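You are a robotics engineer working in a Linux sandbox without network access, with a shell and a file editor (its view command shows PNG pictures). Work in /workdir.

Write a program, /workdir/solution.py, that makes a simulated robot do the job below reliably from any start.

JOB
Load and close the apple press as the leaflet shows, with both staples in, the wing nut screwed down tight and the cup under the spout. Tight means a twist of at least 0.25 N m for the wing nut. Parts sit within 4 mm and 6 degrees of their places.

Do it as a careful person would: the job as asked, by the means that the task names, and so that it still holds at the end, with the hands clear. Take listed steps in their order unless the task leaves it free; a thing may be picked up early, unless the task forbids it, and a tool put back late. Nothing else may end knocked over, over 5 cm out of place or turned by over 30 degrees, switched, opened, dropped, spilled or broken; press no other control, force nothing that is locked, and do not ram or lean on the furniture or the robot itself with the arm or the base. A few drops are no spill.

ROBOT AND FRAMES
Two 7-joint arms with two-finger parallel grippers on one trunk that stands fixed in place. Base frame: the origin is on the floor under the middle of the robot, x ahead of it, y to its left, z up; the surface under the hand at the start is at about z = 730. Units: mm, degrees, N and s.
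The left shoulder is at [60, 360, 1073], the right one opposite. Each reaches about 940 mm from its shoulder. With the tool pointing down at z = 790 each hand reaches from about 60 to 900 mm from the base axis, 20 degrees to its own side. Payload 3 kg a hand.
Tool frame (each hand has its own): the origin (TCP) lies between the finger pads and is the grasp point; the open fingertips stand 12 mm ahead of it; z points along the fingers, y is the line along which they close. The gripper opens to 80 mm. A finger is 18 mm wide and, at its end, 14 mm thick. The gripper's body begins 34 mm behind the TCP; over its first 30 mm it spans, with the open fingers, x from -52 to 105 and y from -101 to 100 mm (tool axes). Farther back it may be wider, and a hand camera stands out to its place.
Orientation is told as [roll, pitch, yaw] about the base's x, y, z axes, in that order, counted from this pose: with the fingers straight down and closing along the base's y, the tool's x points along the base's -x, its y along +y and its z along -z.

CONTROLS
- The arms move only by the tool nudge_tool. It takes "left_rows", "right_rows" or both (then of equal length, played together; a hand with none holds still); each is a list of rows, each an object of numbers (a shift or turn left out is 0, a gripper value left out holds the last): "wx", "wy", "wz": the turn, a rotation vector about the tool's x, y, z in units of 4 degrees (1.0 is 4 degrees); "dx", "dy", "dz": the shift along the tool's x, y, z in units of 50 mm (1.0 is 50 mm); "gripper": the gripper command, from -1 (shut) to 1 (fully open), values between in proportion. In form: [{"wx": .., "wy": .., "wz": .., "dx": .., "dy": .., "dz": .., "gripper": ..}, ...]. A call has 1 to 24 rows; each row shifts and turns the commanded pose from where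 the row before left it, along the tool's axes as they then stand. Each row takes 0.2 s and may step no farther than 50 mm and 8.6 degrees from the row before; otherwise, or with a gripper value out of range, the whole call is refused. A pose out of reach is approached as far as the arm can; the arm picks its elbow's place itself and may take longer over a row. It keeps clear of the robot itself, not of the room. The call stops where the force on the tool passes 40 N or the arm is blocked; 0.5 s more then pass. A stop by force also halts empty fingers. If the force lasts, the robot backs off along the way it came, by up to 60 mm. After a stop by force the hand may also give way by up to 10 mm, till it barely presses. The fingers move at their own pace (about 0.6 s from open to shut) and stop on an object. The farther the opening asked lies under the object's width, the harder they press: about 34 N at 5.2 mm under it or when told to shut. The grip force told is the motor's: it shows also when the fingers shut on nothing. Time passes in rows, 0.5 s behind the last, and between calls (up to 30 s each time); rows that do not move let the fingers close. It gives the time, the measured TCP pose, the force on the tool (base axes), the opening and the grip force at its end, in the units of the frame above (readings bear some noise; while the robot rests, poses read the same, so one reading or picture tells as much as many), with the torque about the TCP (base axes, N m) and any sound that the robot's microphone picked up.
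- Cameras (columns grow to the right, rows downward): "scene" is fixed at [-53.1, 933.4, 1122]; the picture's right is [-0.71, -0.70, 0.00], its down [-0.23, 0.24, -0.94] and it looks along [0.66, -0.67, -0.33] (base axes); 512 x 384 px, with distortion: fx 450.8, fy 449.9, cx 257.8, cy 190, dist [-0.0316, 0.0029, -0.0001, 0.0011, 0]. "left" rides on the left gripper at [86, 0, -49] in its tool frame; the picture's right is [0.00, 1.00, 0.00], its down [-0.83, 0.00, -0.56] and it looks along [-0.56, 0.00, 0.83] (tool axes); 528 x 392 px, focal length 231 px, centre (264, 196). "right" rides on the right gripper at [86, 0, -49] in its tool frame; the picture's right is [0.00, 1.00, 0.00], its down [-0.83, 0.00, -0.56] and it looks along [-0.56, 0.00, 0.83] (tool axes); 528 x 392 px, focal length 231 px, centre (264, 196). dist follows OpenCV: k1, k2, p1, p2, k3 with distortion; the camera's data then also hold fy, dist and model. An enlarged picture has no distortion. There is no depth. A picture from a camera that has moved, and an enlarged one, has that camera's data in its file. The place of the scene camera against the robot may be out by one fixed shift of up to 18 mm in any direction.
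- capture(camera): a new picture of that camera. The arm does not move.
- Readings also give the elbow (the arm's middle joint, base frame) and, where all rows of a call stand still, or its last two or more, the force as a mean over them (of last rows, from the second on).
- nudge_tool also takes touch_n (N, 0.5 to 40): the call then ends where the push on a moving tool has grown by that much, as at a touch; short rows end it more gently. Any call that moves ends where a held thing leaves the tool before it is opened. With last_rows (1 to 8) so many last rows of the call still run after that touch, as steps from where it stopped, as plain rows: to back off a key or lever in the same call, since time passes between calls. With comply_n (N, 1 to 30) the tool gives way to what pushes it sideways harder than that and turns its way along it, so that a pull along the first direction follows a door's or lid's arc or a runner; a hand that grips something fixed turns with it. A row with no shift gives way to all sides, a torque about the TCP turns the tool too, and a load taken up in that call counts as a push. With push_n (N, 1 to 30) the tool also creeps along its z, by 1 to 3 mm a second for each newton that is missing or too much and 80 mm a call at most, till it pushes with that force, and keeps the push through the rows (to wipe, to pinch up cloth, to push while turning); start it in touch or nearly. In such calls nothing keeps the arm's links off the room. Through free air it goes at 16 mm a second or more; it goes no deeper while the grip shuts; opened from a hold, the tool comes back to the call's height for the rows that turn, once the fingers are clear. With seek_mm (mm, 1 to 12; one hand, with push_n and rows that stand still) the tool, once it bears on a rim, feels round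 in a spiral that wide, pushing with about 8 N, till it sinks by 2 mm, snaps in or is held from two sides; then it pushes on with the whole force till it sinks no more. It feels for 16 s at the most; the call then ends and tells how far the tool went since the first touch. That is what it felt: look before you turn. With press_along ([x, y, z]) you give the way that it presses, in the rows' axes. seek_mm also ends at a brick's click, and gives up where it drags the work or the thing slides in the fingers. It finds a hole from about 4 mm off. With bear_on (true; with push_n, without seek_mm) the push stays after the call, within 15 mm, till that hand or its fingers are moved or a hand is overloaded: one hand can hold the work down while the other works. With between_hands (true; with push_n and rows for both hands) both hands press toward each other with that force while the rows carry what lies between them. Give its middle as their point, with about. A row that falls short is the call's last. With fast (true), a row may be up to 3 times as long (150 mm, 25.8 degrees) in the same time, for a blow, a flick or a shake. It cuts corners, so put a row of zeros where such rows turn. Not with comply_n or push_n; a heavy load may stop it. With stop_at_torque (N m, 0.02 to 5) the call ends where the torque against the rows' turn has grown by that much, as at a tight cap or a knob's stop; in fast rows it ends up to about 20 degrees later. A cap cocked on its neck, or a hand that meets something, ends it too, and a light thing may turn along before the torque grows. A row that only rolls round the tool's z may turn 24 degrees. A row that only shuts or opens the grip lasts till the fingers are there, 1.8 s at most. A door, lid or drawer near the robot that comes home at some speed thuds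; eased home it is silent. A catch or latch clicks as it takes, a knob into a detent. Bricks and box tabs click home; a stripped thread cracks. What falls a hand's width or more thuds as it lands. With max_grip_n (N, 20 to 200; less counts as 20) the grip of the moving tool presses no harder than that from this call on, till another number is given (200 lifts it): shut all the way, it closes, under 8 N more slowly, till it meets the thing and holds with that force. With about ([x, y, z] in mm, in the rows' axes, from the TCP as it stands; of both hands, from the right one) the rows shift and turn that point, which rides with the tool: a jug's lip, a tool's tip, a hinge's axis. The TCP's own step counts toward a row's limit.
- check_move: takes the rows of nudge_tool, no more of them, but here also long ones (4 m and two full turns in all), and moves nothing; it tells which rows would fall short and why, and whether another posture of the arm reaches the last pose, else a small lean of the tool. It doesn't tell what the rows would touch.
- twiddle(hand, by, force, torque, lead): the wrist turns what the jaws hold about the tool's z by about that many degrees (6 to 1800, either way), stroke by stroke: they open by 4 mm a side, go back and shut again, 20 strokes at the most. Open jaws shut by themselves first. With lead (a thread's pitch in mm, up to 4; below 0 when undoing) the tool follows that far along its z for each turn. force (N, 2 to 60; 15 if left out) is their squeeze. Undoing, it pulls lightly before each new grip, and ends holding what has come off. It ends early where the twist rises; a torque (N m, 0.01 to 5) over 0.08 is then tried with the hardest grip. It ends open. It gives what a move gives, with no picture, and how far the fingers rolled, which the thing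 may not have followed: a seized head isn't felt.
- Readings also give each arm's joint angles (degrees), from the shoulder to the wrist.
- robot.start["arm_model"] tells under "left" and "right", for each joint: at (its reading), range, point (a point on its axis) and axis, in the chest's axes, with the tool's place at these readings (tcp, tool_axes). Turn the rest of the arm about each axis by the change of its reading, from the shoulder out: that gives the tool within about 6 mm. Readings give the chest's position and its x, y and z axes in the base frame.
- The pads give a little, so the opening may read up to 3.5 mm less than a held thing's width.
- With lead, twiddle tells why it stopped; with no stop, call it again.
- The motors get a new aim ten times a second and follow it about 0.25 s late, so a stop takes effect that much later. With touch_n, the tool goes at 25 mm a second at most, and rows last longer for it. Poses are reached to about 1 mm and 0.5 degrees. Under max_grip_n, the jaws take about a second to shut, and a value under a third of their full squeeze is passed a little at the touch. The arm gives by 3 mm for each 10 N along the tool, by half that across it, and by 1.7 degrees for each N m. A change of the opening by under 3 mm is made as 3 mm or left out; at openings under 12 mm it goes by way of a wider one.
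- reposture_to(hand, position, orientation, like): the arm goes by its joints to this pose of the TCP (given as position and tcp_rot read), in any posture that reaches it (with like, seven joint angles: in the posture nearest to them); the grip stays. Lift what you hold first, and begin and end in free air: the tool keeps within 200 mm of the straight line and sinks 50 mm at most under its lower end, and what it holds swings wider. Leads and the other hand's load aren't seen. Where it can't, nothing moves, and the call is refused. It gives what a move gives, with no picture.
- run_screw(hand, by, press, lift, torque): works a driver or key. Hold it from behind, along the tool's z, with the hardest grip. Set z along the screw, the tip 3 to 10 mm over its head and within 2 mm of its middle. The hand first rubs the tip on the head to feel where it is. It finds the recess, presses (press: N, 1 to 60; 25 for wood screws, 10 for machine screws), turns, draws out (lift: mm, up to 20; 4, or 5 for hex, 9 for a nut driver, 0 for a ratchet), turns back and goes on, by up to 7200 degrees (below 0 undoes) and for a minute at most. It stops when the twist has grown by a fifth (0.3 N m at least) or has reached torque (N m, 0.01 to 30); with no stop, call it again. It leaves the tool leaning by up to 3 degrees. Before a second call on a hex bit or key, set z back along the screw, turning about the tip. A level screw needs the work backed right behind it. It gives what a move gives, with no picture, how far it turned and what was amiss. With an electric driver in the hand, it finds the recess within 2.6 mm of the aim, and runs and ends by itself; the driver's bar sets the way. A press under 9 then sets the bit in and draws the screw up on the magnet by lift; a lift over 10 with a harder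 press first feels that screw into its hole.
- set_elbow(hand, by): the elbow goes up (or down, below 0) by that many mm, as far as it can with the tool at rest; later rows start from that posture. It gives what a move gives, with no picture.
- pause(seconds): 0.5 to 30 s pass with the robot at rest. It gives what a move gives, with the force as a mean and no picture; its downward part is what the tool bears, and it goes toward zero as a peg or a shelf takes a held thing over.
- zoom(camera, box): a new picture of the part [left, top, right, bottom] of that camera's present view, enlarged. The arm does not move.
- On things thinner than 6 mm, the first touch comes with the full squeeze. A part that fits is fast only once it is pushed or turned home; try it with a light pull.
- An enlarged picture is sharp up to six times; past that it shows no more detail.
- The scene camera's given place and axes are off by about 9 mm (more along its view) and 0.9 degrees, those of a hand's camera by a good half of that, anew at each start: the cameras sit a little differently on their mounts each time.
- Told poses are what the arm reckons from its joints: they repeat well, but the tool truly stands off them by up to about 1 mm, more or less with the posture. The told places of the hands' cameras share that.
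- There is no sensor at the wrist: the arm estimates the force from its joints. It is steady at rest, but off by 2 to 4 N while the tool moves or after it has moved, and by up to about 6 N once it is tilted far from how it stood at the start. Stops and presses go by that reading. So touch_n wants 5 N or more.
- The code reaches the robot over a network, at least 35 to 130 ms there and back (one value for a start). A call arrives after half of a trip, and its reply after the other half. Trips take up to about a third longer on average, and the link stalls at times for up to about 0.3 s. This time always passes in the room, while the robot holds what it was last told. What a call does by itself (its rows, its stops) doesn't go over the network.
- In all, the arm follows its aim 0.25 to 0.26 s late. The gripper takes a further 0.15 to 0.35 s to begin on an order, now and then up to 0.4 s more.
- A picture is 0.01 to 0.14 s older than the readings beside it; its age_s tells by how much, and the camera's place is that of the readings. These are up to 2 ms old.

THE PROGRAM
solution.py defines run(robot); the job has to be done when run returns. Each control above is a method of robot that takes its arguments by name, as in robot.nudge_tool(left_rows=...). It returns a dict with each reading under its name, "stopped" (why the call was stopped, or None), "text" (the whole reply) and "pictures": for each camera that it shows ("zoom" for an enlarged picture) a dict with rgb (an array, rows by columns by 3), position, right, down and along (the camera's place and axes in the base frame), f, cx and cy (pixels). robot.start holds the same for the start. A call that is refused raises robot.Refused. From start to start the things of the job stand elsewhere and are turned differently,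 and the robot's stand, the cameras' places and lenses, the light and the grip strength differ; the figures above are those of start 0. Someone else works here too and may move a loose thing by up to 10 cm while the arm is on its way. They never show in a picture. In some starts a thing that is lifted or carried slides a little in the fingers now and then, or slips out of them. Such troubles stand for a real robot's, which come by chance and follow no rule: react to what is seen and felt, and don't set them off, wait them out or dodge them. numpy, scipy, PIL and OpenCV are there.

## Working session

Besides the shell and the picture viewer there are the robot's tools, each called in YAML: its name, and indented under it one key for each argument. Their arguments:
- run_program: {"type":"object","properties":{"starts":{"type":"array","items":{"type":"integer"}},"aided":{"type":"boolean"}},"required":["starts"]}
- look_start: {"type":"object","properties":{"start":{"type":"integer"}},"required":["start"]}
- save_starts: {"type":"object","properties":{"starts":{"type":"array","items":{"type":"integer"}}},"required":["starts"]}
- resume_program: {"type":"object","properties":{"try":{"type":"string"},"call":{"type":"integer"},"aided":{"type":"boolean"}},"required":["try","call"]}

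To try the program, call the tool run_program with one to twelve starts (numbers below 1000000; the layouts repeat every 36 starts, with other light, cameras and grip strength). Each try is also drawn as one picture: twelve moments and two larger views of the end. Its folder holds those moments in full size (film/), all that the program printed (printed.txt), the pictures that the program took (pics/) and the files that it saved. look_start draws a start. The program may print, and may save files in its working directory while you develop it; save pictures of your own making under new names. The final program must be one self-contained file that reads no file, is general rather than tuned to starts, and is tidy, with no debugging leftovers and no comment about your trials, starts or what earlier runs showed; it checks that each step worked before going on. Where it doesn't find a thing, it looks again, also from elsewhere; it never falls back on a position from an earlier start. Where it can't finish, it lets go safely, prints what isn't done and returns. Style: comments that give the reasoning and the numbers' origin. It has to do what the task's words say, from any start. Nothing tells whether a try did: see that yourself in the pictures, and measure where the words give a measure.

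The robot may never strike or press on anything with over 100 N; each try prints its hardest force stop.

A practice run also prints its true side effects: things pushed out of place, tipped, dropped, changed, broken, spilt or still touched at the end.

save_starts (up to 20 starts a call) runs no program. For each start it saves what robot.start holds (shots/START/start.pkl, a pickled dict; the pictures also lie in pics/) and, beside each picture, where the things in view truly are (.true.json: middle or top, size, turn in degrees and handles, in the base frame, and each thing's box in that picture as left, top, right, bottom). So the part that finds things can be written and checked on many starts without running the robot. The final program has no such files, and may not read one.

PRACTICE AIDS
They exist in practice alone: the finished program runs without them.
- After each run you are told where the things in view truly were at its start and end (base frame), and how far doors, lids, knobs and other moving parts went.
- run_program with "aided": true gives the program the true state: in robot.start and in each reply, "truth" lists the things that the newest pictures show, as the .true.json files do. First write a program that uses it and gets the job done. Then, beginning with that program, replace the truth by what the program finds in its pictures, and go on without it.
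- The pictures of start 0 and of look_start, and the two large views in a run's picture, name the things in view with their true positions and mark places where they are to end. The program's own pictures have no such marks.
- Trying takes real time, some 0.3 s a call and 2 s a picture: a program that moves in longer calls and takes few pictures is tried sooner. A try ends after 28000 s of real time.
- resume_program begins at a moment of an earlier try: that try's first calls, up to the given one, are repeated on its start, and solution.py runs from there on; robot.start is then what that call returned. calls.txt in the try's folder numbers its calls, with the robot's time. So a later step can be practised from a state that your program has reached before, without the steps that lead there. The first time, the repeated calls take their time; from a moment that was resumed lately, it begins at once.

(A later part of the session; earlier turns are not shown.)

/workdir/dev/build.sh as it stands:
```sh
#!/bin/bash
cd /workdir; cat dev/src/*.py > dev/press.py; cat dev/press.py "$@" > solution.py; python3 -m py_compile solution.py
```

```bash
cd /workdir; sleep 300; cat tmp/pa.txt tmp/pb.txt | cut -c1-260; cat dev/dev.py dev/cfg.py
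```

```text
0 18 20 bag:l25/1 bag:l25/2 bas:l52/4 bas:l-25/6>T bas:l45/5 sta:l0/0 sta:l20/1 boa:l0/1 boa:r0/2 blo:l20/2 blo:l20/2 blo:l20/1 blo:r-20/1 thr:r0/0 win:r0/0 cup:l-21/3
1 18 20 bag:l15/2 bag:l0~/8>T bag:l25/2 bas:l52/4 bas:l45/5 sta:l0/0 sta:l0/1 boa:l0/1 boa:l0/1 blo:l-20/3 blo:l20/3 blo:l20/1 blo:l20/2 thr:l0/0 win:r0/4>T win:l0/0 cup:l-21/2
2 18 21 bag:l-25/1 bag:l-15/2 bas:l45/4 bas:l52/5 sta:l0/0 sta:l0/1 boa:l0/1 boa:r0/4>T boa:l0/1 blo:l45/1 blo:l35/2 blo:l20/1 blo:l20/2 thr:r-20/1 win:r0/3>T win:l0/0 cup:r-28/1
3 18 18 bag:l25/2 bag:l25/2 bas:l45/3 bas:l52/4 sta:l0/0 sta:l20/2 boa:l0/1 boa:r0/1 blo:l45/1 blo:l20/2 blo:r20/1 blo:l20/1 thr:r0/0 win:r0/1 cup:l0/5>T cup:r-21/2
4 18 16 bag:l-15/1 bag:l-15/3 bas:l52/4 bas:l52/4 sta:l0/0 sta:l0/1 boa:l0/1 boa:r0/1 blo:l45/2 blo:r-20/3 blo:r20/1 blo:r20/2 thr:r0/0 win:r0/0 cup:l-28/2
5 18 18 bag:l15/2 bag:l35/3 bas:l52/3 bas:l45/5 sta:l0/0 sta:l20/1 boa:l0/1 boa:l0/1 blo:l45/1 blo:l45/2 blo:l20/1 blo:l20/1 thr:l-20/0 win:r0/3>T win:l0/0 cup:l-21/3
6 18 17 bag:l15/2 bag:l25/2 bas:l52/4 bas:l52/4 sta:l0/0 sta:l20/1 boa:l0/1 boa:l20/1 blo:l45/2 blo:l35/2 blo:r20/1 blo:l20/2 thr:r0/0 win:r0/1 cup:l58/4
7 18 21 bag:l-15/2 bag:l35/2 bas:l52/4 bas:r0/4>T bas:l45/4 sta:l0/0 sta:l20/1 boa:l0/1 boa:r0/2 blo:l20/2 blo:l20/2 blo:l20/1 blo:l20/1 thr:r0/0 win:r0/1 cup:l-21/3
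8 18 16 bag:l-25/2 bag:l-15/2 bas:l45/3 bas:l52/4 sta:l0/0 sta:l20/2 boa:l0/1 boa:r0/2 blo:l20/2 blo:l20/2 blo:l-20/1 blo:l35/4 thr:r0/0 win:r0/0 cup:l-28/1
9 18 22 bag:l25/2 bag:l15/2 bas:l52/4 bas:l52/5 sta:l0/0 sta:l20/1 boa:l0/1 boa:l-20/4>T boa:l0/1 blo:l20/2 blo:l20/2 blo:l20/1 blo:l-20/2 thr:l-20/1 win:r0/4>T win:l0/0 cup:l-21/3
10 17 22 bag:l-15/2 bag:l-30~/7>T bag:l-15/2 bas:l52/3 bas:l45/4 sta:l0/1 sta:l0/1 boa:l0/1 boa:r20/4>T boa:l0/1 blo:l45/2 blo:l20/3 blo:l20/2 blo:l20/1 thr:r0/1 win:r0/1 cup:l-28/1
11 18 22 bag:l25/1 bag:l15/7 bas:l52/4 bas:l52/5 sta:l0/0 sta:l20/2 boa:r0/1 boa:r0/1 blo:l20/2 blo:l20/2 blo:l20/1 blo:l-20/2 thr:r0/0 win:r0/0 cup:l-21/2
12 18 19 bag:l15/2 bag:l15/2 bas:l52/4 bas:l45/6 sta:l0/0 sta:l20/1 boa:l0/0 boa:l0/1 blo:l20/2 blo:l-20/2 blo:l20/2 blo:l35/2 thr:r0/0 win:r25~/5>T win:l0/0 cup:l-28/2
13 17 27 bag:l15/3 bag:l0~/6>T bag:l25/2 bas:l52/3 bas:l45/6 sta:l0/1 sta:l0/1 boa:l0/1 boa:r20/4>T boa:l20/2 blo:l45/2 blo:l20/2 blo:l-20/2 blo:l20/5>T blo:l-20/1 thr:r-20/0 win:r0/3>T win:l0/0 cup:l0/4>T cup:r-28/1
14 18 22 bag:l-15/2 bag:l-15/6 bas:l45/3 bas:l45/4 sta:l0/0 sta:l20/1 boa:l0/1 boa:l0/2 blo:l20/2 blo:l20/2 blo:l20/1 blo:r-20/3 thr:l-20/1 win:r0/4>T win:l0/0 cup:l-21/2
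15 17 24 bag:l15/1 bag:l0~/6>T bag:l25/2 bas:l52/4 bas:l45/6 sta:l0/0 sta:l0/1 boa:r20/1 boa:r35/3 blo:l-20/3 blo:l20/3 blo:l20/1 blo:r20/2 thr:r0/0 win:r0/0 cup:r-28/1
16 17 26 bag:l25/2 bag:l-15/2 bas:l45/3 bas:l45/4 sta:l0/0 sta:l20/1 boa:l0/1 boa:l20/4>T boa:r0/1 blo:l20/2 blo:l20/2 blo:l20/1 blo:l20/2 thr:r0/0 win:r0/0 cup:l-28/1
17 18 24 bag:l25/2 bag:l-30~/6>T bag:l25/2 bas:l45/3 bas:l52/4 sta:l0/0 sta:l0/1 boa:l0/1 boa:r0/1 blo:l45/2 blo:l45/2 blo:r20/1 blo:r20/1 thr:l-20/0 win:r0/0 cup:l58/4
18 18 21 bag:l15/2 bag:l0~/4>T bag:r-25/2 bas:l52/4 bas:l52/4 sta:l0/0 sta:l20/1 boa:l0/0 boa:l0/1 blo:l20/2 blo:l20/2 blo:l20/1 blo:l45/3 thr:l0/0 win:r0/4>T win:l0/0 cup:l58/2
19 18 24 bag:l-15/1 bag:l35/2 bas:l45/5 bas:l-25/7>T bas:l52/5 sta:l0/0 sta:l0/1 boa:l0/1 boa:r0/3>T boa:l20/1 blo:l45/2 blo:l20/2 blo:l-20/2 blo:l-20/2 thr:r-20/1 win:r0/4>T win:l0/0 cup:l-28/3
20 16 17 bag:l25/2 bag:l15/2 bas:l52/3 bas:l52/6 sta:l0/0 boa:l0/1 boa:r0/1 blo:r-20/2 blo:r-20/3 blo:r20/1 blo:r20/2 thr:r0/0 win:r0/1 cup:l-28/1
21 18 22 bag:l15/2 bag:l15/2 bas:l52/3 bas:l45/4 sta:l0/1 sta:l20/1 boa:l0/1 boa:l-20/4>T boa:l0/1 blo:l45/3 blo:l20/3 blo:r20/1 blo:l45/2 thr:r0/0 win:l0/0 cup:l-15/5>T cup:r-21/2
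22 18 19 bag:l25/2 bag:l45~/9>T bag:l25/2 bas:l52/3 bas:l-25/6>T bas:l45/3 sta:l0/0 sta:l20/2 boa:r0/1 boa:r0/2 blo:l45/1 blo:l45/2 blo:r20/1 blo:r35/2 thr:r0/1 win:r0/1 cup:l-21/2
23 18 23 bag:l25/2 bag:l15/4 bas:r52/5 bas:l0/4>T bas:l52/4 sta:l0/0 sta:l0/1 boa:l0/1 boa:r0/3>T boa:l20/1 blo:l45/2 blo:l45/2 blo:l20/1 blo:l-20/2 thr:r-20/1 win:r0/4>T win:l0/0 cup:l-21/2
24 17 24 bag:l-15/1 bag:l45~/10>T bag:l15/2 bas:l45/4 bas:l45/6 sta:l0/0 sta:l20/2 boa:l0/1 boa:r-20/4>T boa:l35/1 blo:l20/2 blo:l20/2 blo:l20/1 blo:l20/1 thr:l0/0 win:r0/4>T win:l0/0 cup:l-21/4
25 18 21 bag:l25/2 bag:l0~/6>T bag:l25/2 bas:l45/4 bas:l52/6 sta:l0/0 sta:l20/1 boa:l0/1 boa:r0/2 blo:l45/2 blo:l45/2 blo:l20/1 blo:r0~/6>T blo:l20/1 thr:r-20/1 win:r0/3>T win:l0/0 cup:l-21/2
26 18 17 bag:l-15/2 bag:l-15/4 bas:l52/3 bas:l45/5 sta:l0/0 sta:l20/1 boa:l0/1 boa:l0/2 blo:l20/2 blo:l20/2 blo:l-20/1 blo:r-20/2 thr:l0/0 win:r0/3>T win:l0/0 cup:l-10/2
27 18 19 bag:l25/1 bag:l25/2 bas:l45/4 bas:l45/5 sta:l0/0 sta:l20/2 boa:l20/1 boa:r0/2 blo:l20/2 blo:l-20/3 blo:r-20/1 blo:l20/2 thr:r0/0 win:l0/0 cup:l-28/1
28 17 21 bag:l15/2 bag:l25/2 bas:l45/3 bas:l45/6 sta:l0/0 sta:l0/4 boa:l0/0 boa:l35/5 blo:l20/2 blo:l20/2 blo:r-20/1 blo:l20/2 thr:r20/1 win:r0/3>T win:l0/0 cup:l-21/3
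29 17 23 bag:l15/3 bag:l-30~/8>T bag:l-25/2 bas:l45/4 bas:l45/5 sta:l0/0 sta:l20/2 boa:r0/2 boa:r45/2 blo:l20/2 blo:l20/2 blo:r-20/2 blo:l20/2 thr:r0/0 win:r0/0 cup:r-28/1
30 18 24 bag:l-25/2 bag:l25/2 bas:l52/4 bas:l0/4>T bas:l52/4 sta:l0/0 sta:l20/2 boa:r0/1 boa:l20/2 blo:r45/2 blo:r20/2 blo:l20/1 blo:r0~/7>T blo:l20/1 thr:r0/0 win:r0/0 cup:l-28/1
31 18 24 bag:l15/2 bag:l15/2 bas:l52/4 bas:l52/4 sta:l0/0 sta:l-15/5 boa:l0/1 boa:r0/4>T boa:l35/1 blo:l20/2 blo:l20/2 blo:l-20/1 blo:r20/1 thr:l0/0 win:r0/0 cup:l-28/1
32 17 19 bag:l25/1 bag:l15/2 bas:l52/3 bas:l45/5 sta:l0/0 sta:l0/1 boa:l0/1 boa:r0/1 blo:l35/2 blo:r35/2 blo:l20/2 blo:l45/3 thr:r0/0 win:r0/1


# ======================================================= DEV ONLY
import pickle, traceback, time
KN={'press stand':(STAND,(40,0)),'basket half':(BASKET,(0,44)),'pomace bag':(BAG,(0,43.5)),'press board':(BOARD,(0,37.7)),'basket staple':(STAPLE,(0,0)),'press block':(BLOCK,(0,0)),'thrust plate':(PLATE,(0,0)),'juice cup':(CUP,(0,0)),'wing nut':(NUT,(0,0))}
LOG=[]; NOTES=[]; LINES=[]; MARKS=[]
DROPS={}   # kind name -> list of (height, shift, tilt) used on successive takes of upright parts
def f1(v,n=1): return np.round(np.array(v,float),n).tolist()
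def say(*a): LINES.append(' '.join(map(str,(len(LOG),)+a)))
_print=print
def print(*a): say('PRINT',*a); _print(len(LOG),*[str(x).replace('Looking again: the ','> ').replace(' out of the fingers','')[:900] for x in a])
class LogLink(Link):
    truth=None
    def call(self,tool,**a):
        r=super().call(tool,**a); d=dict(r)
        if d.get('pictures'):
            d['pictures']={k:{**v,'rgb':cv2.imencode('.jpg',v['rgb'],[1,97,cv2.IMWRITE_JPEG_SAMPLING_FACTOR,cv2.IMWRITE_JPEG_SAMPLING_FACTOR_444])[1]} for k,v in d['pictures'].items()} if tool=='capture' else {}
        LOG.append((tool,a,d))
        if tool=='capture': self.truth=r.get('truth')
        if r.get('stopped') and 'by as much as was asked' not in r['stopped']: say('      stopped:',r['stopped'][:130])
        if tool=='check_move' and 'every row is in reach' not in r['text']: say('      check:',r['text'][:300])
        if tool=='reposture_to': say('      reposture',a['hand'],'LOADED' if JOB[0].hands[a['hand']].thing else '')
        for line in r['text'].split('\n'):
            if 'sound' in line.lower() or 'heard' in line.lower(): say('      ',line)
        return r
JOB=[None]
def terr(thing):
    tr=JOB[0].hands['left'].link.truth or []
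    c=[t for t in tr if t['name'] in KN and KN[t['name']][0] is thing.kind]
    if not c: return ''
    m=apply(thing.pose,(*KN[c[0]['name']][1],thing.kind.shape.middle[2])); t=min(c,key=lambda t:norm(t['centre']-m))
    return f"err {f1(m-t['centre'])} {round(wrap(yaw_of(thing.pose)-t['yaw'],thing.kind.upright.period or 1e-9),1)} tilt {round(tilt_of(thing.pose),1)}/{t['tilt']}"
_locate=locate
def locate(views,things,scene,spreads,pivot=None,starts=None,least=25):
    thing=things[0]; p=thing.pose; m=thing.middle(); r=_locate(views,things,scene,spreads,pivot,starts,least); tag='held' if spreads is IN_HAND else 'loc'
    if pivot is not None or thing.kind is JOB[0].kind or (r is not None and r<0.5):
        say('    ',tag,thing.kind.name,r and round(r,2),support(views,things,scene)[1],'by',f1(thing.middle()-m),round(apart(p,thing.pose)[1],1),terr(thing))
    return r
_look=Hand.look
def look(self):
    v=_look(self); NOTES.append((len(LOG),self.name,self.pose,self.width,self.camera.pose.copy(),self.camera.tint,[(t.kind.name,t.pose.copy(),bool(t.place)) for t in JOB[0].things])); v.note=len(NOTES)-1; return v
Hand.look=look
_lower=Hand.lower
def lower(self,pose,fall=0.0):
    r=_lower(self,pose,fall); say('     lower',r,f1(self.pose[:3,3]-self.tool_for(pose)[:3,3]),'w',self.width,'F',f1(self.reading('wrist_force')))
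    if not r: print('high',self.thing.kind.name)
    return r
Hand.lower=lower
_grasp=Hand.grasp
def grasp(self,thing,grip):
    off=apart(self.pose,thing.pose@grip.tool)[0]; _grasp(self,thing,grip); say('     grasp',self.name,'w',self.width,'of',round(grip.width,1),'off',round(off,1),'F',f1(self.reading('wrist_force')))
Hand.grasp=grasp
_find=Finder.find
def find(self,seats=(),fallen=False):
    t=time.time(); r=_find(self,seats,fallen)
    MARKS.append((len(LOG),[v.note for v in self.views],self.kind.name,[(t.kind.name,t.pose.copy(),bool(t.place)) for t in self.known],JOB[0].table,self.window,list(seats),fallen))
    if fallen or len(r)<self.kind.count: say('   find',self.kind.name,round(time.time()-t),'s',[(round(self.merit(t),2),t.kind.rests.index(t.rest),f1(t.middle(),0),terr(t)) for t in r])
    return r
Finder.find=find
class DevJob(Job):
    kind=None
    def transfer(self,plan):
        g=plan.grip; self.kind=plan.thing.kind; go=plan.goal
        say('==',self.kind.name,'rest',self.kind.rests.index(g.rest),plan.hand,'lean',g.lean,'roll',g.roll,'skew',round(g.skew),'cost',round(plan.cost,1),'place' if go.place else f'MEET z{go.at()[2,3]-TABLE:.0f} lean {go.grip.lean} {"place" if go.onward else "TABLE"}' if isinstance(go,Meeting) else f'DRAG {f1((go.at()-plan.thing.pose)[:2,3],0)}' if isinstance(go,Drag) else 'TABLE',f1(plan.thing.middle(),0),'grip',f1(g.tool[:3,3],0),'t',self.hands['left'].link.readings['time_s'])
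        self.plan=plan
        try: return super().transfer(plan)
        finally: self.kind=None
    def take(self,hand,thing,grip):
        super().take(hand,thing,grip); plan=self.plan
        drops=DROPS.get(plan.thing.kind.name)
        if drops and plan.grip.rest is plan.thing.kind.upright:
            d=drops.pop(0)
            if d:
                rng=np.random.default_rng(int(abs(hand.pose[0,3])*10)); height,share,tilt=d
                way=plan.path[2:-2]; k=int(share*(len(way)-1)); tool=shifted(way[k] if share else hand.pose,z=height)
                if share: hand.move(*way[:k+1],step=30.)
                hand.move(tool)
                for _ in range(30):
                    a=rng.uniform(0,6.28); t=frame(tool[:3,3],rot([tilt*np.cos(a),tilt*np.sin(a),0])@tool[:3,:3])
                    if not tilt or (self.relief(hand).clearance([t,between(tool,t,.5)],np.vstack([HOUSING_POINTS,hand.load()]),6).min()>8 and hand.reaches([t]) and np.isfinite(hand.arm.follow(hand.joints,[[between(tool,t,k/4) for k in range(5)]],self.relief(hand))[1]).all()): hand.move(t); break
                thing=hand.thing; hand.let_go(35); hand.jaws(0); hand.play([{}]*3)
                raise Lost(thing,'was DROPPED')
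    def pin(self,hand,goal,view,aside):
        r=super().pin(hand,goal,view,aside); say('     pin',r,[terr(b) for b in self.all_of(BASKET)])
        if not r: print('pin miss')
        return r
    def misfit(self,thing,place):
        r=super().misfit(thing,place)
        if r<4: say('     misfit',thing.kind.name,round(r,2))
        return r
    def stroke(self,hand):
        r=super().stroke(hand); say('     stroke',r,f1(apply(inv(self.stand.pose),hand.pose[:3,3])),'w',hand.width,'F',f1(hand.reading('wrist_force')),'T',hand.reading('wrist_torque')[2]); return r
    def survey(self):
        say('survey'); super().survey(); say('missing',[k.name for k in self.missing()])
    def look_around(self,trouble):
        say('look around',trouble.thing.kind.name,f1(trouble.thing.middle(),0)); super().look_around(trouble); say('missing',[k.name for k in self.missing()])
def run(robot):
    JOB[0]=job=DevJob(LogLink(robot))
    try: carry_out(job)
    except Exception: print(traceback.format_exc()[-900:])
    finally:
        open('dev.txt','w').write('\n'.join(LINES)+'\n'); pickle.dump((LOG,NOTES,robot.start['arm_model'],MARKS),open('log.pkl','wb'))
DROPS.update({'bag':[(40,0,50)],'basket half':[(50,0,45)],'staple':[(0,0,0),(10,0.3,0)],'board':[(60,0,50)],'block':[(50,0,50)],'thrust plate':[(20,0,0)],'wing nut':[(60,0,50)],'cup':[(50,0,50)]})
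```

```bash
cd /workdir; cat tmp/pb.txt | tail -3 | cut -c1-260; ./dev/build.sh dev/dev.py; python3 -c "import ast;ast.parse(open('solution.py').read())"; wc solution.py
```

```text
30 18 24 bag:l-25/2 bag:l25/2 bas:l52/4 bas:l0/4>T bas:l52/4 sta:l0/0 sta:l20/2 boa:r0/1 boa:l20/2 blo:r45/2 blo:r20/2 blo:l20/1 blo:r0~/7>T blo:l20/1 thr:r0/0 win:r0/0 cup:l-28/1
31 18 24 bag:l15/2 bag:l15/2 bas:l52/4 bas:l52/4 sta:l0/0 sta:l-15/5 boa:l0/1 boa:r0/4>T boa:l35/1 blo:l20/2 blo:l20/2 blo:l-20/1 blo:r20/1 thr:l0/0 win:r0/0 cup:l-28/1
32 17 19 bag:l25/1 bag:l15/2 bas:l52/3 bas:l45/5 sta:l0/0 sta:l0/1 boa:l0/1 boa:r0/1 blo:l35/2 blo:r35/2 blo:l20/2 blo:l45/3 thr:r0/0 win:r0/1
  2317  14495 120856 solution.py
```

run_program:
  starts: [73,82,94,101,106,107]
  aided: true

```text
start 73: the program ran to its end; ended at 1218 s after 792 calls; force stops 0; side effects: none; picture: runs/025_start73/film.png
truly, at the start (base frame, mm): press stand middle [622.0, 283.0, 854.0], turned 170.0 degrees; basket half middle [358.0, 509.0, 774.0], turned -170.0 degrees; pomace bag middle [737.0, 524.0, 767.0], turned -86.0 degrees; press board middle [646.0, 16.0, 744.0], turned -80.0 degrees; basket staple middle [683.0, 808.0, 764.0], turned -58.0 degrees; press block middle [317.0, -50.0, 741.0], turned 135.0 degrees; press block middle [365.0, 156.0, 741.0], turned -39.0 degrees; basket half middle [591.0, 578.0, 774.0], turned -100.0 degrees; pomace bag middle [847.0, 700.0, 767.0], turned -62.0 degrees; press board middle [746.0, 56.0, 744.0], turned -89.0 degrees; basket staple middle [630.0, 775.0, 764.0], turned -58.0 degrees; press block middle [519.0, -45.0, 741.0], turned 63.0 degrees; press block middle [495.0, -177.0, 741.0], turned -86.0 degrees; thrust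 plate middle [526.0, 66.0, 740.0], turned 99.0 degrees; juice cup middle [332.0, 734.0, 752.0], turned 168.0 degrees; wing nut middle [755.0, -141.0, 745.0], turned -64.0 degrees
truly, at the end (base frame, mm): press stand middle [622.0, 283.0, 854.0], turned 170.0 degrees; basket half middle [669.0, 319.0, 850.0], turned -9.0 degrees; pomace bag middle [668.0, 319.0, 847.0], turned -9.0 degrees; press board middle [655.0, 238.0, 898.0], turned 171.0 degrees; basket staple middle [568.0, 292.0, 880.0], turned -10.0 degrees; press block middle [623.0, 284.0, 907.0], turned 170.0 degrees; press block middle [667.0, 307.0, 929.0], turned -99.0 degrees; basket half middle [654.0, 233.0, 850.0], turned 171.0 degrees; pomace bag middle [655.0, 235.0, 847.0], turned 170.0 degrees; press board middle [668.0, 313.0, 898.0], turned -10.0 degrees; basket staple middle [755.0, 260.0, 880.0], turned 170.0 degrees; press block middle [702.0, 269.0, 907.0], turned -9.0 degrees; press block middle [657.0, 247.0, 929.0], turned -100.0 degrees; thrust plate middle [662.0, 276.0, 950.0], turned 89.0 degrees; juice cup middle [517.0, 300.0, 770.0], turned -112.0 degrees; wing nut middle [662.0, 276.0, 975.0], turned -128.0 degrees
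292 > board is no longer where it was.
792 The press is loaded and closed, the wing nut is tight and the cup is under the spout.

start 82: the program ran to its end; ended at 1387 s after 875 calls; force stops 0; side effects: none; picture: runs/025_start82/film.png
truly, at the start (base frame, mm): press stand middle [566.0, 254.0, 854.0], turned -6.0 degrees; basket half middle [447.0, 475.0, 774.0], turned -176.0 degrees; pomace bag middle [866.0, 421.0, 767.0], turned 8.0 degrees; press board middle [690.0, -59.0, 744.0], turned -91.0 degrees; basket staple middle [725.0, 727.0, 764.0], turned -84.0 degrees; press block middle [498.0, 62.0, 741.0], turned -119.0 degrees; press block middle [536.0, -63.0, 741.0], turned -83.0 degrees; basket half middle [554.0, 601.0, 774.0], turned -8.0 degrees; pomace bag middle [855.0, 655.0, 767.0], turned -47.0 degrees; press board middle [799.0, -25.0, 744.0], turned -95.0 degrees; basket staple middle [664.0, 720.0, 764.0], turned -84.0 degrees; press block middle [550.0, -16.0, 741.0], turned -92.0 degrees; press block middle [419.0, -153.0, 741.0], turned -28.0 degrees; thrust plate middle [713.0, -240.0, 740.0], turned 119.0 degrees; juice cup middle [498.0, 735.0, 752.0], turned -17.0 degrees; wing nut middle [818.0, -202.0, 745.0], turned -93.0 degrees
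truly, at the end (base frame, mm): press stand middle [566.0, 254.0, 854.0], turned -6.0 degrees; basket half middle [522.0, 215.0, 850.0], turned 174.0 degrees; pomace bag middle [530.0, 301.0, 847.0], turned -6.0 degrees; press board middle [531.0, 295.0, 898.0], turned -6.0 degrees; basket staple middle [622.0, 249.0, 880.0], turned 174.0 degrees; press block middle [568.0, 254.0, 907.0], turned 174.0 degrees; press block middle [525.0, 228.0, 929.0], turned -95.0 degrees; basket half middle [531.0, 302.0, 850.0], turned -6.0 degrees; pomace bag middle [524.0, 216.0, 847.0], turned 173.0 degrees; press board middle [523.0, 220.0, 898.0], turned 174.0 degrees; basket staple middle [433.0, 268.0, 880.0], turned -6.0 degrees; press block middle [532.0, 289.0, 929.0], turned -96.0 degrees; press block middle [488.0, 261.0, 907.0], turned -6.0 degrees; thrust plate middle [527.0, 258.0, 950.0], turned 54.0 degrees; juice cup middle [672.0, 243.0, 770.0], turned -53.0 degrees; wing nut middle [526.0, 258.0, 975.0], turned -173.0 degrees
536 > block seems to be off its place.
875 The press is loaded and closed, the wing nut is tight and the cup is under the spout.

start 94: the program ran to its end; ended at 1369 s after 865 calls; force stops 0; side effects: none; picture: runs/025_start94/film.png
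truly, at the start (base frame, mm): press stand middle [586.0, 86.0, 854.0], turned -89.0 degrees; basket half middle [408.0, 397.0, 774.0], turned 130.0 degrees; pomace bag middle [787.0, 333.0, 767.0], turned -172.0 degrees; press board middle [638.0, -192.0, 744.0], turned -109.0 degrees; basket staple middle [738.0, 570.0, 764.0], turned -118.0 degrees; press block middle [407.0, 202.0, 741.0], turned 176.0 degrees; press block middle [522.0, -363.0, 741.0], turned 118.0 degrees; basket half middle [837.0, 122.0, 774.0], turned -104.0 degrees; pomace bag middle [930.0, 490.0, 767.0], turned 134.0 degrees; press board middle [747.0, -172.0, 744.0], turned -90.0 degrees; basket staple middle [683.0, 599.0, 764.0], turned -118.0 degrees; press block middle [272.0, -90.0, 741.0], turned 122.0 degrees; press block middle [394.0, -42.0, 741.0], turned 51.0 degrees; thrust plate middle [653.0, -393.0, 740.0], turned -9.0 degrees; juice cup middle [574.0, 507.0, 752.0], turned 35.0 degrees; wing nut middle [763.0, -390.0, 745.0], turned -82.0 degrees
truly, at the end (base frame, mm): press stand middle [586.0, 86.0, 854.0], turned -89.0 degrees; basket half middle [541.0, 126.0, 850.0], turned 91.0 degrees; pomace bag middle [627.0, 127.0, 847.0], turned -89.0 degrees; basket half middle [628.0, 127.0, 850.0], turned -89.0 degrees; pomace bag middle [543.0, 126.0, 847.0], turned 91.0 degrees; basket staple middle [585.0, 32.0, 880.0], turned -89.0 degrees; juice cup middle [588.0, -20.0, 770.0], turned -25.0 degrees
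375 high board
381 high board
388 high board
443 > block seems to be off its place.
865 The press is loaded and closed, the wing nut is tight and the cup is under the spout.

start 101: the program ran to its end; ended at 1777 s after 715 calls; force stops 0; side effects: none; picture: runs/025_start101/film.png
truly, at the start (base frame, mm): press stand middle [635.0, 85.0, 854.0], turned -90.0 degrees; basket half middle [411.0, 443.0, 774.0], turned 127.0 degrees; pomace bag middle [869.0, 120.0, 767.0], turned 97.0 degrees; press board middle [676.0, -213.0, 744.0], turned -81.0 degrees; basket staple middle [709.0, 526.0, 764.0], turned -110.0 degrees; press block middle [422.0, -3.0, 741.0], turned -93.0 degrees; press block middle [432.0, -141.0, 741.0], turned -66.0 degrees; basket half middle [615.0, 360.0, 774.0], turned -92.0 degrees; pomace bag middle [855.0, 513.0, 767.0], turned 178.0 degrees; press board middle [790.0, -160.0, 744.0], turned -91.0 degrees; basket staple middle [651.0, 548.0, 764.0], turned -110.0 degrees; press block middle [456.0, 75.0, 741.0], turned 134.0 degrees; press block middle [573.0, -134.0, 741.0], turned 4.0 degrees; thrust plate middle [629.0, -442.0, 740.0], turned -90.0 degrees; juice cup middle [405.0, 251.0, 752.0], turned 74.0 degrees; wing nut middle [802.0, -433.0, 745.0], turned -88.0 degrees
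truly, at the end (base frame, mm): press stand middle [635.0, 85.0, 854.0], turned -90.0 degrees; basket half middle [411.0, 443.0, 774.0], turned 127.0 degrees; pomace bag middle [911.0, 184.0, 767.0], turned 136.0 degrees; press board middle [676.0, -213.0, 744.0], turned -81.0 degrees; basket staple middle [709.0, 526.0, 764.0], turned -110.0 degrees; press block middle [422.0, -3.0, 741.0], turned -93.0 degrees; press block middle [432.0, -141.0, 741.0], turned -66.0 degrees; basket half middle [615.0, 360.0, 774.0], turned -92.0 degrees; pomace bag middle [855.0, 513.0, 767.0], turned 178.0 degrees; press board middle [790.0, -160.0, 744.0], turned -91.0 degrees; basket staple middle [651.0, 548.0, 764.0], turned -110.0 degrees; press block middle [456.0, 75.0, 741.0], turned 134.0 degrees; press block middle [573.0, -134.0, 741.0], turned 4.0 degrees; thrust plate middle [629.0, -442.0, 740.0], turned -90.0 degrees; juice cup middle [405.0, 251.0, 752.0], turned 74.0 degrees; wing nut middle [802.0, -433.0, 745.0], turned -88.0 degrees
100 > bag slipped.
234 > bag does not lie in the fingers as it was gripped.
359 > bag is no longer where it was.
478 > bag is no longer where it was.
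604 > jaws shut to 0 mm on the bag, not to 55.
712 Giving up: the bag is not to be seen.
715 Not done, since these are not in place: bag, bag, basket half, basket half, staple, staple, board, board, block, block, block, block, thrust plate, wing nut, cup.

start 106: the program ran to its end; ended at 1310 s after 846 calls; force stops 0; side effects: none; picture: runs/025_start106/film.png
truly, at the start (base frame, mm): press stand middle [622.0, 201.0, 854.0], turned -93.0 degrees; basket half middle [375.0, 476.0, 774.0], turned -40.0 degrees; pomace bag middle [879.0, 312.0, 767.0], turned -79.0 degrees; press board middle [625.0, -46.0, 744.0], turned -87.0 degrees; basket staple middle [599.0, 668.0, 764.0], turned -78.0 degrees; press block middle [415.0, 17.0, 741.0], turned 160.0 degrees; press block middle [343.0, -163.0, 741.0], turned -169.0 degrees; basket half middle [619.0, 491.0, 774.0], turned 70.0 degrees; pomace bag middle [877.0, 545.0, 767.0], turned -121.0 degrees; press board middle [740.0, -79.0, 744.0], turned -85.0 degrees; basket staple middle [539.0, 654.0, 764.0], turned -78.0 degrees; press block middle [534.0, -65.0, 741.0], turned 165.0 degrees; press block middle [498.0, -222.0, 741.0], turned 122.0 degrees; thrust plate middle [687.0, -345.0, 740.0], turned -157.0 degrees; juice cup middle [663.0, 764.0, 752.0], turned -29.0 degrees; wing nut middle [624.0, -208.0, 745.0], turned -9.0 degrees
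truly, at the end (base frame, mm): press stand middle [622.0, 200.0, 854.0], turned -93.0 degrees; basket half middle [667.0, 238.0, 850.0], turned -93.0 degrees; pomace bag middle [581.0, 243.0, 847.0], turned 87.0 degrees; basket staple middle [628.0, 334.0, 880.0], turned -93.0 degrees; press block middle [653.0, 238.0, 929.0], turned 177.0 degrees; press block middle [623.0, 280.0, 907.0], turned -95.0 degrees; basket half middle [579.0, 243.0, 850.0], turned 86.0 degrees; pomace bag middle [666.0, 239.0, 847.0], turned -93.0 degrees; basket staple middle [617.0, 145.0, 880.0], turned -93.0 degrees; juice cup middle [617.0, 94.0, 770.0], turned 29.0 degrees
378 > board is no longer where it was.
494 high block
846 The press is loaded and closed, the wing nut is tight and the cup is under the spout.

start 107: the program ran to its end; ended at 1234 s after 832 calls; force stops 0; side effects: ap cup is still touched; picture: runs/025_start107/film.png
truly, at the start (base frame, mm): press stand middle [617.0, 146.0, 854.0], turned -89.0 degrees; basket half middle [554.0, 433.0, 774.0], turned -93.0 degrees; pomace bag middle [832.0, 311.0, 767.0], turned 79.0 degrees; press board middle [637.0, -103.0, 744.0], turned -82.0 degrees; basket staple middle [761.0, 496.0, 764.0], turned -81.0 degrees; press block middle [404.0, -36.0, 741.0], turned -124.0 degrees; press block middle [517.0, -105.0, 741.0], turned -90.0 degrees; basket half middle [401.0, 169.0, 774.0], turned -99.0 degrees; pomace bag middle [885.0, 624.0, 767.0], turned 91.0 degrees; press board middle [754.0, -104.0, 744.0], turned -90.0 degrees; basket staple middle [700.0, 486.0, 764.0], turned -81.0 degrees; press block middle [530.0, -354.0, 741.0], turned 95.0 degrees; press block middle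 [640.0, -263.0, 741.0], turned -74.0 degrees; thrust plate middle [675.0, -352.0, 740.0], turned 87.0 degrees; juice cup middle [416.0, 375.0, 752.0], turned 53.0 degrees; wing nut middle [757.0, -308.0, 745.0], turned -90.0 degrees
truly, at the end (base frame, mm): press stand middle [602.0, 140.0, 854.0], turned -95.0 degrees; basket half middle [563.0, 184.0, 850.0], turned 85.0 degrees; pomace bag middle [564.0, 185.0, 847.0], turned 85.0 degrees; press board middle [643.0, 177.0, 898.0], turned -95.0 degrees; basket staple middle [614.0, 273.0, 880.0], turned -95.0 degrees; press block middle [602.0, 140.0, 907.0], turned -95.0 degrees; press block middle [608.0, 221.0, 907.0], turned -95.0 degrees; basket half middle [649.0, 176.0, 850.0], turned -95.0 degrees; press board middle [568.0, 183.0, 898.0], turned 85.0 degrees; basket staple middle [598.0, 86.0, 880.0], turned -94.0 degrees; press block middle [634.0, 177.0, 929.0], turned -4.0 degrees; press block middle [576.0, 183.0, 929.0], turned -5.0 degrees; thrust plate middle [605.0, 180.0, 950.0], turned 112.0 degrees; juice cup middle [611.0, 33.0, 824.0], turned 21.0 degrees; wing nut middle [606.0, 180.0, 975.0], turned 172.0 degrees; leaflet middle [910.0, -117.0, 863.0], turned -92.0 degrees
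770 > cup seems to be off its place.
816 > right hand ended 9 mm short (out of reach).
817 Looking again: there is no room to put the cup down.
818 Looking again: there is no room to put the cup down.
819 Looking again: there is no room to put the cup down.
820 Looking again: there is no room to put the cup down.
821 Looking again: there is no room to put the cup down.
822 Looking again: there is no room to put the cup down.
823 Looking again: there is no room to put the cup down.
824 Looking again: there is no room to put the cup down.
825 Looking again: there is no room to put the cup down.
826 Looking again: there is no room to put the cup down.
827 Looking again: there is no room to put the cup down.
828 Looking again: there is no room to put the cup down.
829 Looking again: there is no room to put the cup down.
830 Looking again: there is no room to put the cup down.
831 Looking again: there is no room to put the cup down.
831 Giving up: the cup does not get into its place.
832 Giving up: there is no room to put the cup down.
832 Not done, since these are not in place: cup.
```

```bash
cd /workdir; cat runs/025_start101/dev.txt | cut -c1-260 | head -120
```

```text
2 survey
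46    find staple holder 4 s []
46    find basket half 11 s []
46    find bag 8 s [(np.float64(0.85), 0, [871.0, 119.0, 767.0], 'err [1.6, -0.8, 0.0] -1.2 tilt 0.0/0')]
46    find staple 0 s []
84      loc stand 0.59 4702 by [-0.0, -0.0, -0.0] 0.0 err [0.7, -1.3, -0.3] -0.0 tilt 0.0/0
84      loc cup 0.48 383 by [1.2, 0.0, 0.0] 0.0 err [-0.9, -1.5, 0.2] -0.0 tilt 0.0/0
84    find staple holder 2 s []
84    find basket half 320 s []
84    find bag 180 s []
84    find staple 68 s []
84 missing ['staple holder', 'basket half', 'bag', 'staple']
84 == bag rest 0 left lean 45 roll 0 skew 19 cost 7.4 TABLE [871.0, 119.0, 767.0] grip [26.0, 41.0, 69.0] t 169.9
86       reposture left 
92      loc bag 0.5 158 by [-1.5, -1.6, 0.0] 1.2 err [0.1, -2.4, 0.0] -0.2 tilt 0.0/0
92      loc stand 0.67 100 by [-8.5, 0.2, -0.0] 0.6 err [-7.8, -1.2, -0.3] -0.6 tilt 0.0/0
98      loc bag 0.44 222 by [3.2, 0.3, 0.0] 0.0 err [3.2, -2.1, 0.0] -0.2 tilt 0.0/0
99      grasp left w 59.5 of 53.1 off 0.6 F [-0.5, 2.3, 3.8]
100       stopped: stopped in row 4 (left hand): the held thing left the tool; the commanded pose is now the measured one
100 PRINT Looking again: the bag slipped out of the fingers.
103 look around bag [869.0, 117.0, 803.0]
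106       reposture left 
131      loc stand 0.38 505 by [-5.9, 2.4, 0.0] 0.4 err [-13.7, 1.2, -0.3] -0.2 tilt 0.0/0
131    find staple holder 0 s []
131    find basket half 66 s []
131    find bag 29 s [(np.float64(0.87), 0, [876.0, 128.0, 770.0], 'err [-2.4, 6.2, 3.1] -0.5 tilt 9.5/0')]
131    find staple 9 s []
131 missing ['staple holder', 'basket half', 'bag', 'staple']
131 survey
177      loc stand 0.6 2996 by [14.2, -2.3, 0.0] 0.3 err [0.5, -1.2, -0.3] 0.1 tilt 0.0/0
177      loc bag 0.4 243 by [0.1, -5.5, -0.5] 0.7 err [-2.3, 0.7, 2.6] -1.2 tilt 9.4/0
177    find staple holder 1 s []
177    find basket half 252 s []
177    find bag 157 s [(np.float64(0.88), 0, [879.0, 123.0, 767.0], 'err [1.0, 0.9, 0.0] -1.7 tilt 0.0/0')]
177    find staple 51 s []
215      loc stand 0.58 4677 by [0.1, -0.0, 0.0] 0.1 err [0.6, -1.2, -0.3] 0.0 tilt 0.0/0
215      loc cup 0.46 385 by [-0.0, 0.1, 0.0] 0.0 err [-1.9, -1.4, 0.2] -0.0 tilt 0.0/0
215    find staple holder 1 s []
215    find basket half 241 s []
215    find bag 171 s []
215    find staple 71 s []
215 missing ['staple holder', 'basket half', 'bag', 'staple']
215 == bag rest 0 left lean 35 roll 0.0 skew 0 cost 2.8 place [879.0, 123.0, 767.0] grip [26.0, 42.0, 62.0] t 484.6
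217       reposture left 
225      loc bag 0.48 167 by [5.6, -3.7, 0.0] 2.0 err [6.5, -3.1, 0.0] 0.2 tilt 0.0/0
225      loc stand 0.67 120 by [-8.7, 0.1, 0.0] 0.6 err [-8.0, -1.1, -0.3] -0.6 tilt 0.0/0
231      loc bag 0.44 220 by [3.9, 1.7, 0.0] 0.1 err [10.4, -1.4, 0.0] 0.4 tilt 0.0/0
232      grasp left w 56.3 of 55.0 off 0.5 F [0.0, -1.3, -1.0]
234      held bag 0.16 198 by [0.5, -2.5, 1.5] 1.8 err [2.4, -6.6, 2.1] -0.6 tilt 1.5/0
234 PRINT Looking again: the bag does not lie in the fingers as it was gripped.
239      lower True [-0.3, 0.9, -0.1] w 56.3 F [0.2, -1.0, -0.3]
247 look around bag [892.0, 182.0, 767.0]
250       reposture left 
268      loc stand 0.34 392 by [-6.7, -1.5, 0.0] 0.6 err [-14.7, -2.6, -0.3] -1.2 tilt 0.0/0
268      loc bag 0.4 448 by [3.7, -0.6, 0.0] 0.2 err [6.4, -5.7, 0.0] -0.2 tilt 0.0/0
268    find staple holder 1 s []
268    find basket half 66 s []
268    find bag 27 s [(np.float64(0.86), 0, [885.0, 193.0, 771.0], 'err [-4.7, 5.5, 3.8] -2.3 tilt 9.7/0')]
268    find staple 8 s []
268 missing ['staple holder', 'basket half', 'bag', 'staple']
268 survey
270       reposture left 
313      loc stand 0.59 3000 by [15.4, 1.3, 0.0] 1.2 err [0.7, -1.3, -0.3] -0.0 tilt 0.0/0
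313      loc bag 0.35 233 by [2.4, -3.9, -0.2] 0.6 err [-2.3, 1.6, 3.6] -2.9 tilt 9.7/0
313    find staple holder 1 s []
313    find basket half 223 s []
313    find bag 154 s [(np.float64(0.79), 0, [892.0, 184.0, 767.0], 'err [2.8, -3.3, 0.0] 1.6 tilt 0.0/0')]
313    find staple 54 s []
334       reposture right 
351      loc stand 0.58 4677 by [0.1, 0.0, 0.0] 0.0 err [0.8, -1.3, -0.3] -0.1 tilt 0.0/0
351      loc cup 0.46 385 by [0.2, 0.2, 0.0] 0.0 err [-1.5, -0.6, 0.2] -0.0 tilt 0.0/0
351      loc bag 0.44 422 by [0.2, 0.5, 0.0] 0.3 err [3.1, -2.7, 0.0] 1.9 tilt 0.0/0
351    find staple holder 2 s []
351    find basket half 241 s []
351    find bag 195 s [(np.float64(0.81), 0, [888.0, 182.0, 769.0], 'err [-1.0, -5.6, 2.4] 0.7 tilt 8.3/0')]
351    find staple 73 s []
351 missing ['staple holder', 'basket half', 'bag', 'staple']
351 == bag rest 0 left lean -25 roll 0.0 skew 0 cost 3.0 place [888.0, 182.0, 769.0] grip [26.0, 42.0, 61.0] t 821.9
353       reposture left 
359      loc bag 0.26 159 by [-3.3, -3.3, 0.2] 0.5 err [-4.3, -8.8, 2.5] 0.2 tilt 8.3/0
359 PRINT Looking again: the bag is no longer where it was.
362 look around bag [885.0, 178.0, 770.0]
386      loc stand 0.33 430 by [-5.3, 2.1, 0.0] 0.2 err [-4.5, 0.7, -0.3] -0.3 tilt 0.0/0
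386    find staple holder 0 s []
386    find basket half 55 s []
386    find bag 23 s [(np.float64(0.87), 0, [886.0, 193.0, 770.0], 'err [-3.5, 6.2, 3.0] -2.3 tilt 8.6/0')]
386    find staple 8 s []
386 missing ['staple holder', 'basket half', 'bag', 'staple']
386 survey
432      loc stand 0.6 3002 by [5.1, -2.1, 0.0] 0.3 err [0.6, -1.4, -0.3] -0.0 tilt 0.0/0
432      loc cup 0.49 179 by [-0.3, -0.7, 0.0] 0.0 err [-1.8, -1.3, 0.2] -0.0 tilt 0.0/0
432      loc bag 0.41 234 by [2.6, -4.8, -0.2] 1.3 err [-0.9, 1.3, 2.8] -3.6 tilt 8.6/0
432    find staple holder 1 s []
432    find basket half 227 s []
432    find bag 165 s [(np.float64(0.81), 0, [890.0, 186.0, 767.0], 'err [0.8, -1.6, 0.0] -2.0 tilt 0.0/0')]
432    find staple 60 s []
470      loc stand 0.58 4675 by [0.1, -0.0, 0.0] 0.0 err [0.7, -1.4, -0.3] -0.0 tilt 0.0/0
470      loc cup 0.48 386 by [1.1, -0.7, 0.0] 0.0 err [-0.7, -2.0, 0.2] -0.0 tilt 0.0/0
470      loc bag 0.44 422 by [0.5, 1.5, 0.0] 0.0 err [1.3, -0.2, 0.0] -2.0 tilt 0.0/0
470    find staple holder 2 s []
470    find basket half 260 s []
470    find bag 176 s [(np.float64(0.81), 0, [888.0, 182.0, 769.0], 'err [-1.0, -5.3, 2.4] 0.8 tilt 8.3/0')]
470    find staple 72 s []
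470 missing ['staple holder', 'basket half', 'bag', 'staple']
470 == bag rest 0 left lean 45 roll 0.0 skew 0 cost 3.1 place [888.0, 182.0, 769.0] grip [26.0, 42.0, 65.0] t 1115.0
472       reposture left 
478      loc bag 0.25 161 by [1.3, 6.2, -0.0] 2.2 err [0.4, 1.0, 2.3] 3.0 tilt 8.0/0
478 PRINT Looking again: the bag is no longer where it was.
481 look around bag [890.0, 188.0, 769.0]
484       reposture left 
504      loc stand 0.28 400 by [-5.2, 1.1, 0.0] 0.4 err [-4.6, -0.3, -0.3] -0.5 tilt 0.0/0
504      loc stand 0.41 383 by [-14.0, -2.4, -0.0] 1.7 err [-18.6, -2.8, -0.3] 1.3 tilt 0.0/0
504    find staple holder 0 s []
504    find basket half 56 s []
504    find bag 23 s [(np.float64(0.86), 0, [885.0, 192.0, 770.0], 'err [-4.4, 4.5, 3.3] -1.9 tilt 10.0/0')]
504    find staple 7 s []
504 missing ['staple holder', 'basket half', 'bag', 'staple']
504 survey
550      loc stand 0.26 2950 by [0.0, 0.8, -0.0] 0.2 err [-18.5, -2.0, -0.3] 1.1 tilt 0.0/0
550      loc bag 0.38 234 by [3.3, -3.5, -0.1] 1.3 err [-1.0, 0.9, 3.2] -3.2 tilt 10.0/0
```

```bash
cd /workdir; awk '$1>=735' runs/025_start107/dev.txt | cut -c1-240 | head -70
```

```text
735      stroke True [0.1, -0.5, 250.8] w 34.9 F [-3.1, -1.0, 1.7] T 0.24
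737 == cup rest 0 right lean -28 roll 0.0 skew 0 cost 1.2 place [416.0, 374.0, 752.0] grip [0.0, 0.0, 34.0] t 1099.0
746      loc cup 0.78 237 by [0.1, -0.6, 0.0] 0.0 err [0.2, -1.2, 0.2] 0.0 tilt 0.0/0
746      loc stand None 0 by [0.0, -0.0, 0.0] 0.0 err [0.1, -0.0, -0.3] -0.3 tilt 0.0/0
752      loc cup 0.61 144 by [-0.1, -0.1, 0.0] 0.0 err [0.1, -1.3, 0.2] 0.0 tilt 0.0/0
753      grasp right w 53.3 of 52.5 off 0.7 F [-2.5, -1.5, 2.4]
755      held cup 0.78 107 by [-0.6, 0.3, -0.3] 0.3 err [0.1, -0.3, 0.1] -0.0 tilt 0.0/0
762      held cup 0.93 110 by [0.2, -0.5, -0.4] 0.3 err [0.8, -1.4, -0.5] -0.0 tilt 0.2/0
762      loc stand 0.53 290 by [-0.3, 2.1, 0.0] 0.0 err [-0.2, 2.1, -0.3] -0.3 tilt 0.0/0
764      held cup 0.96 109 by [-0.0, 0.7, 0.4] 0.2 err [0.2, -1.3, -0.0] -0.0 tilt 0.1/0
764      loc stand 0.56 306 by [0.1, 0.0, 0.0] 0.1 err [-0.1, 2.1, -0.3] -0.3 tilt 0.0/0
765      lower True [0.0, 0.6, -0.1] w 53.3 F [-0.5, -0.7, 3.6]
770      loc stand 0.56 1166 by [-0.1, -3.2, 0.0] 0.3 err [-0.2, -1.1, -0.3] -0.0 tilt 0.0/0
770      loc cup 0.8 423 by [0.3, -0.6, 0.0] 0.0 err [0.5, -1.9, 0.2] -0.0 tilt 0.0/0
770      loc cup 0.81 420 by [-0.0, 0.0, -0.2] 0.4 err [0.5, -1.9, 0.1] 0.0 tilt 0.3/0
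770      misfit cup 1.0
770 PRINT Looking again: the cup seems to be off its place.
773 look around cup [619.0, 41.0, 770.0]
792       reposture right 
794      loc stand 0.63 3982 by [0.3, 1.2, 0.0] 0.3 err [0.1, 0.0, -0.3] -0.3 tilt 0.0/0
794      misfit cup 1.17
794 missing []
794 == cup rest 0 right lean -40 roll 0.0 skew 0 cost 1.5 place [619.0, 43.0, 770.0] grip [0.0, 0.0, 34.0] t 1188.5
801      loc cup 0.77 223 by [0.6, -1.8, 0.0] 0.0 err [1.2, -2.1, 0.2] -0.0 tilt 0.0/0
801      loc cup 0.77 226 by [-0.1, 0.1, 0.3] 0.6 err [1.1, -2.0, 0.5] 0.0 tilt 0.6/0
801      loc stand 0.6 683 by [0.4, -1.4, 0.0] 0.1 err [0.5, -1.3, -0.3] -0.3 tilt 0.0/0
807      loc cup 0.77 110 by [-0.8, 2.2, 0.0] 0.0 err [0.4, 0.0, 0.2] -0.0 tilt 0.0/0
808      grasp right w 51.1 of 52.5 off 1.2 F [-0.9, -2.2, 1.0]
810      held cup 0.32 110 by [-2.9, 5.1, -9.6] 8.9 err [-6.7, 15.5, -8.2] 0.0 tilt 8.0/56
813      held cup 0.34 119 by [4.8, -8.7, -0.9] 6.4 err [-3.8, 8.8, -13.8] 0.0 tilt 5.4/91
813      loc stand 0.46 345 by [-5.4, 0.6, 0.0] 2.2 err [1.1, 1.3, -0.3] -0.5 tilt 0.0/0
815      held cup 0.3 136 by [5.6, -9.4, -4.9] 3.5 err [2.0, 0.5, -17.7] 0.0 tilt 3.7/85
815      loc stand 0.45 331 by [-0.1, -0.6, 0.0] 0.1 err [1.0, 0.7, -0.3] -0.6 tilt 0.0/0
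816 PRINT Looking again: the right hand ended 9 mm short (out of reach).
817 PRINT Looking again: there is no room to put the cup down.
818 PRINT Looking again: there is no room to put the cup down.
819 PRINT Looking again: there is no room to put the cup down.
820 PRINT Looking again: there is no room to put the cup down.
821 PRINT Looking again: there is no room to put the cup down.
822 PRINT Looking again: there is no room to put the cup down.
823 PRINT Looking again: there is no room to put the cup down.
824 PRINT Looking again: there is no room to put the cup down.
825 PRINT Looking again: there is no room to put the cup down.
826 PRINT Looking again: there is no room to put the cup down.
827 PRINT Looking again: there is no room to put the cup down.
828 PRINT Looking again: there is no room to put the cup down.
829 PRINT Looking again: there is no room to put the cup down.
830 PRINT Looking again: there is no room to put the cup down.
831 PRINT Looking again: there is no room to put the cup down.
831 PRINT Giving up: the cup does not get into its place.
832 PRINT Giving up: there is no room to put the cup down.
832 PRINT Not done, since these are not in place: cup.
```

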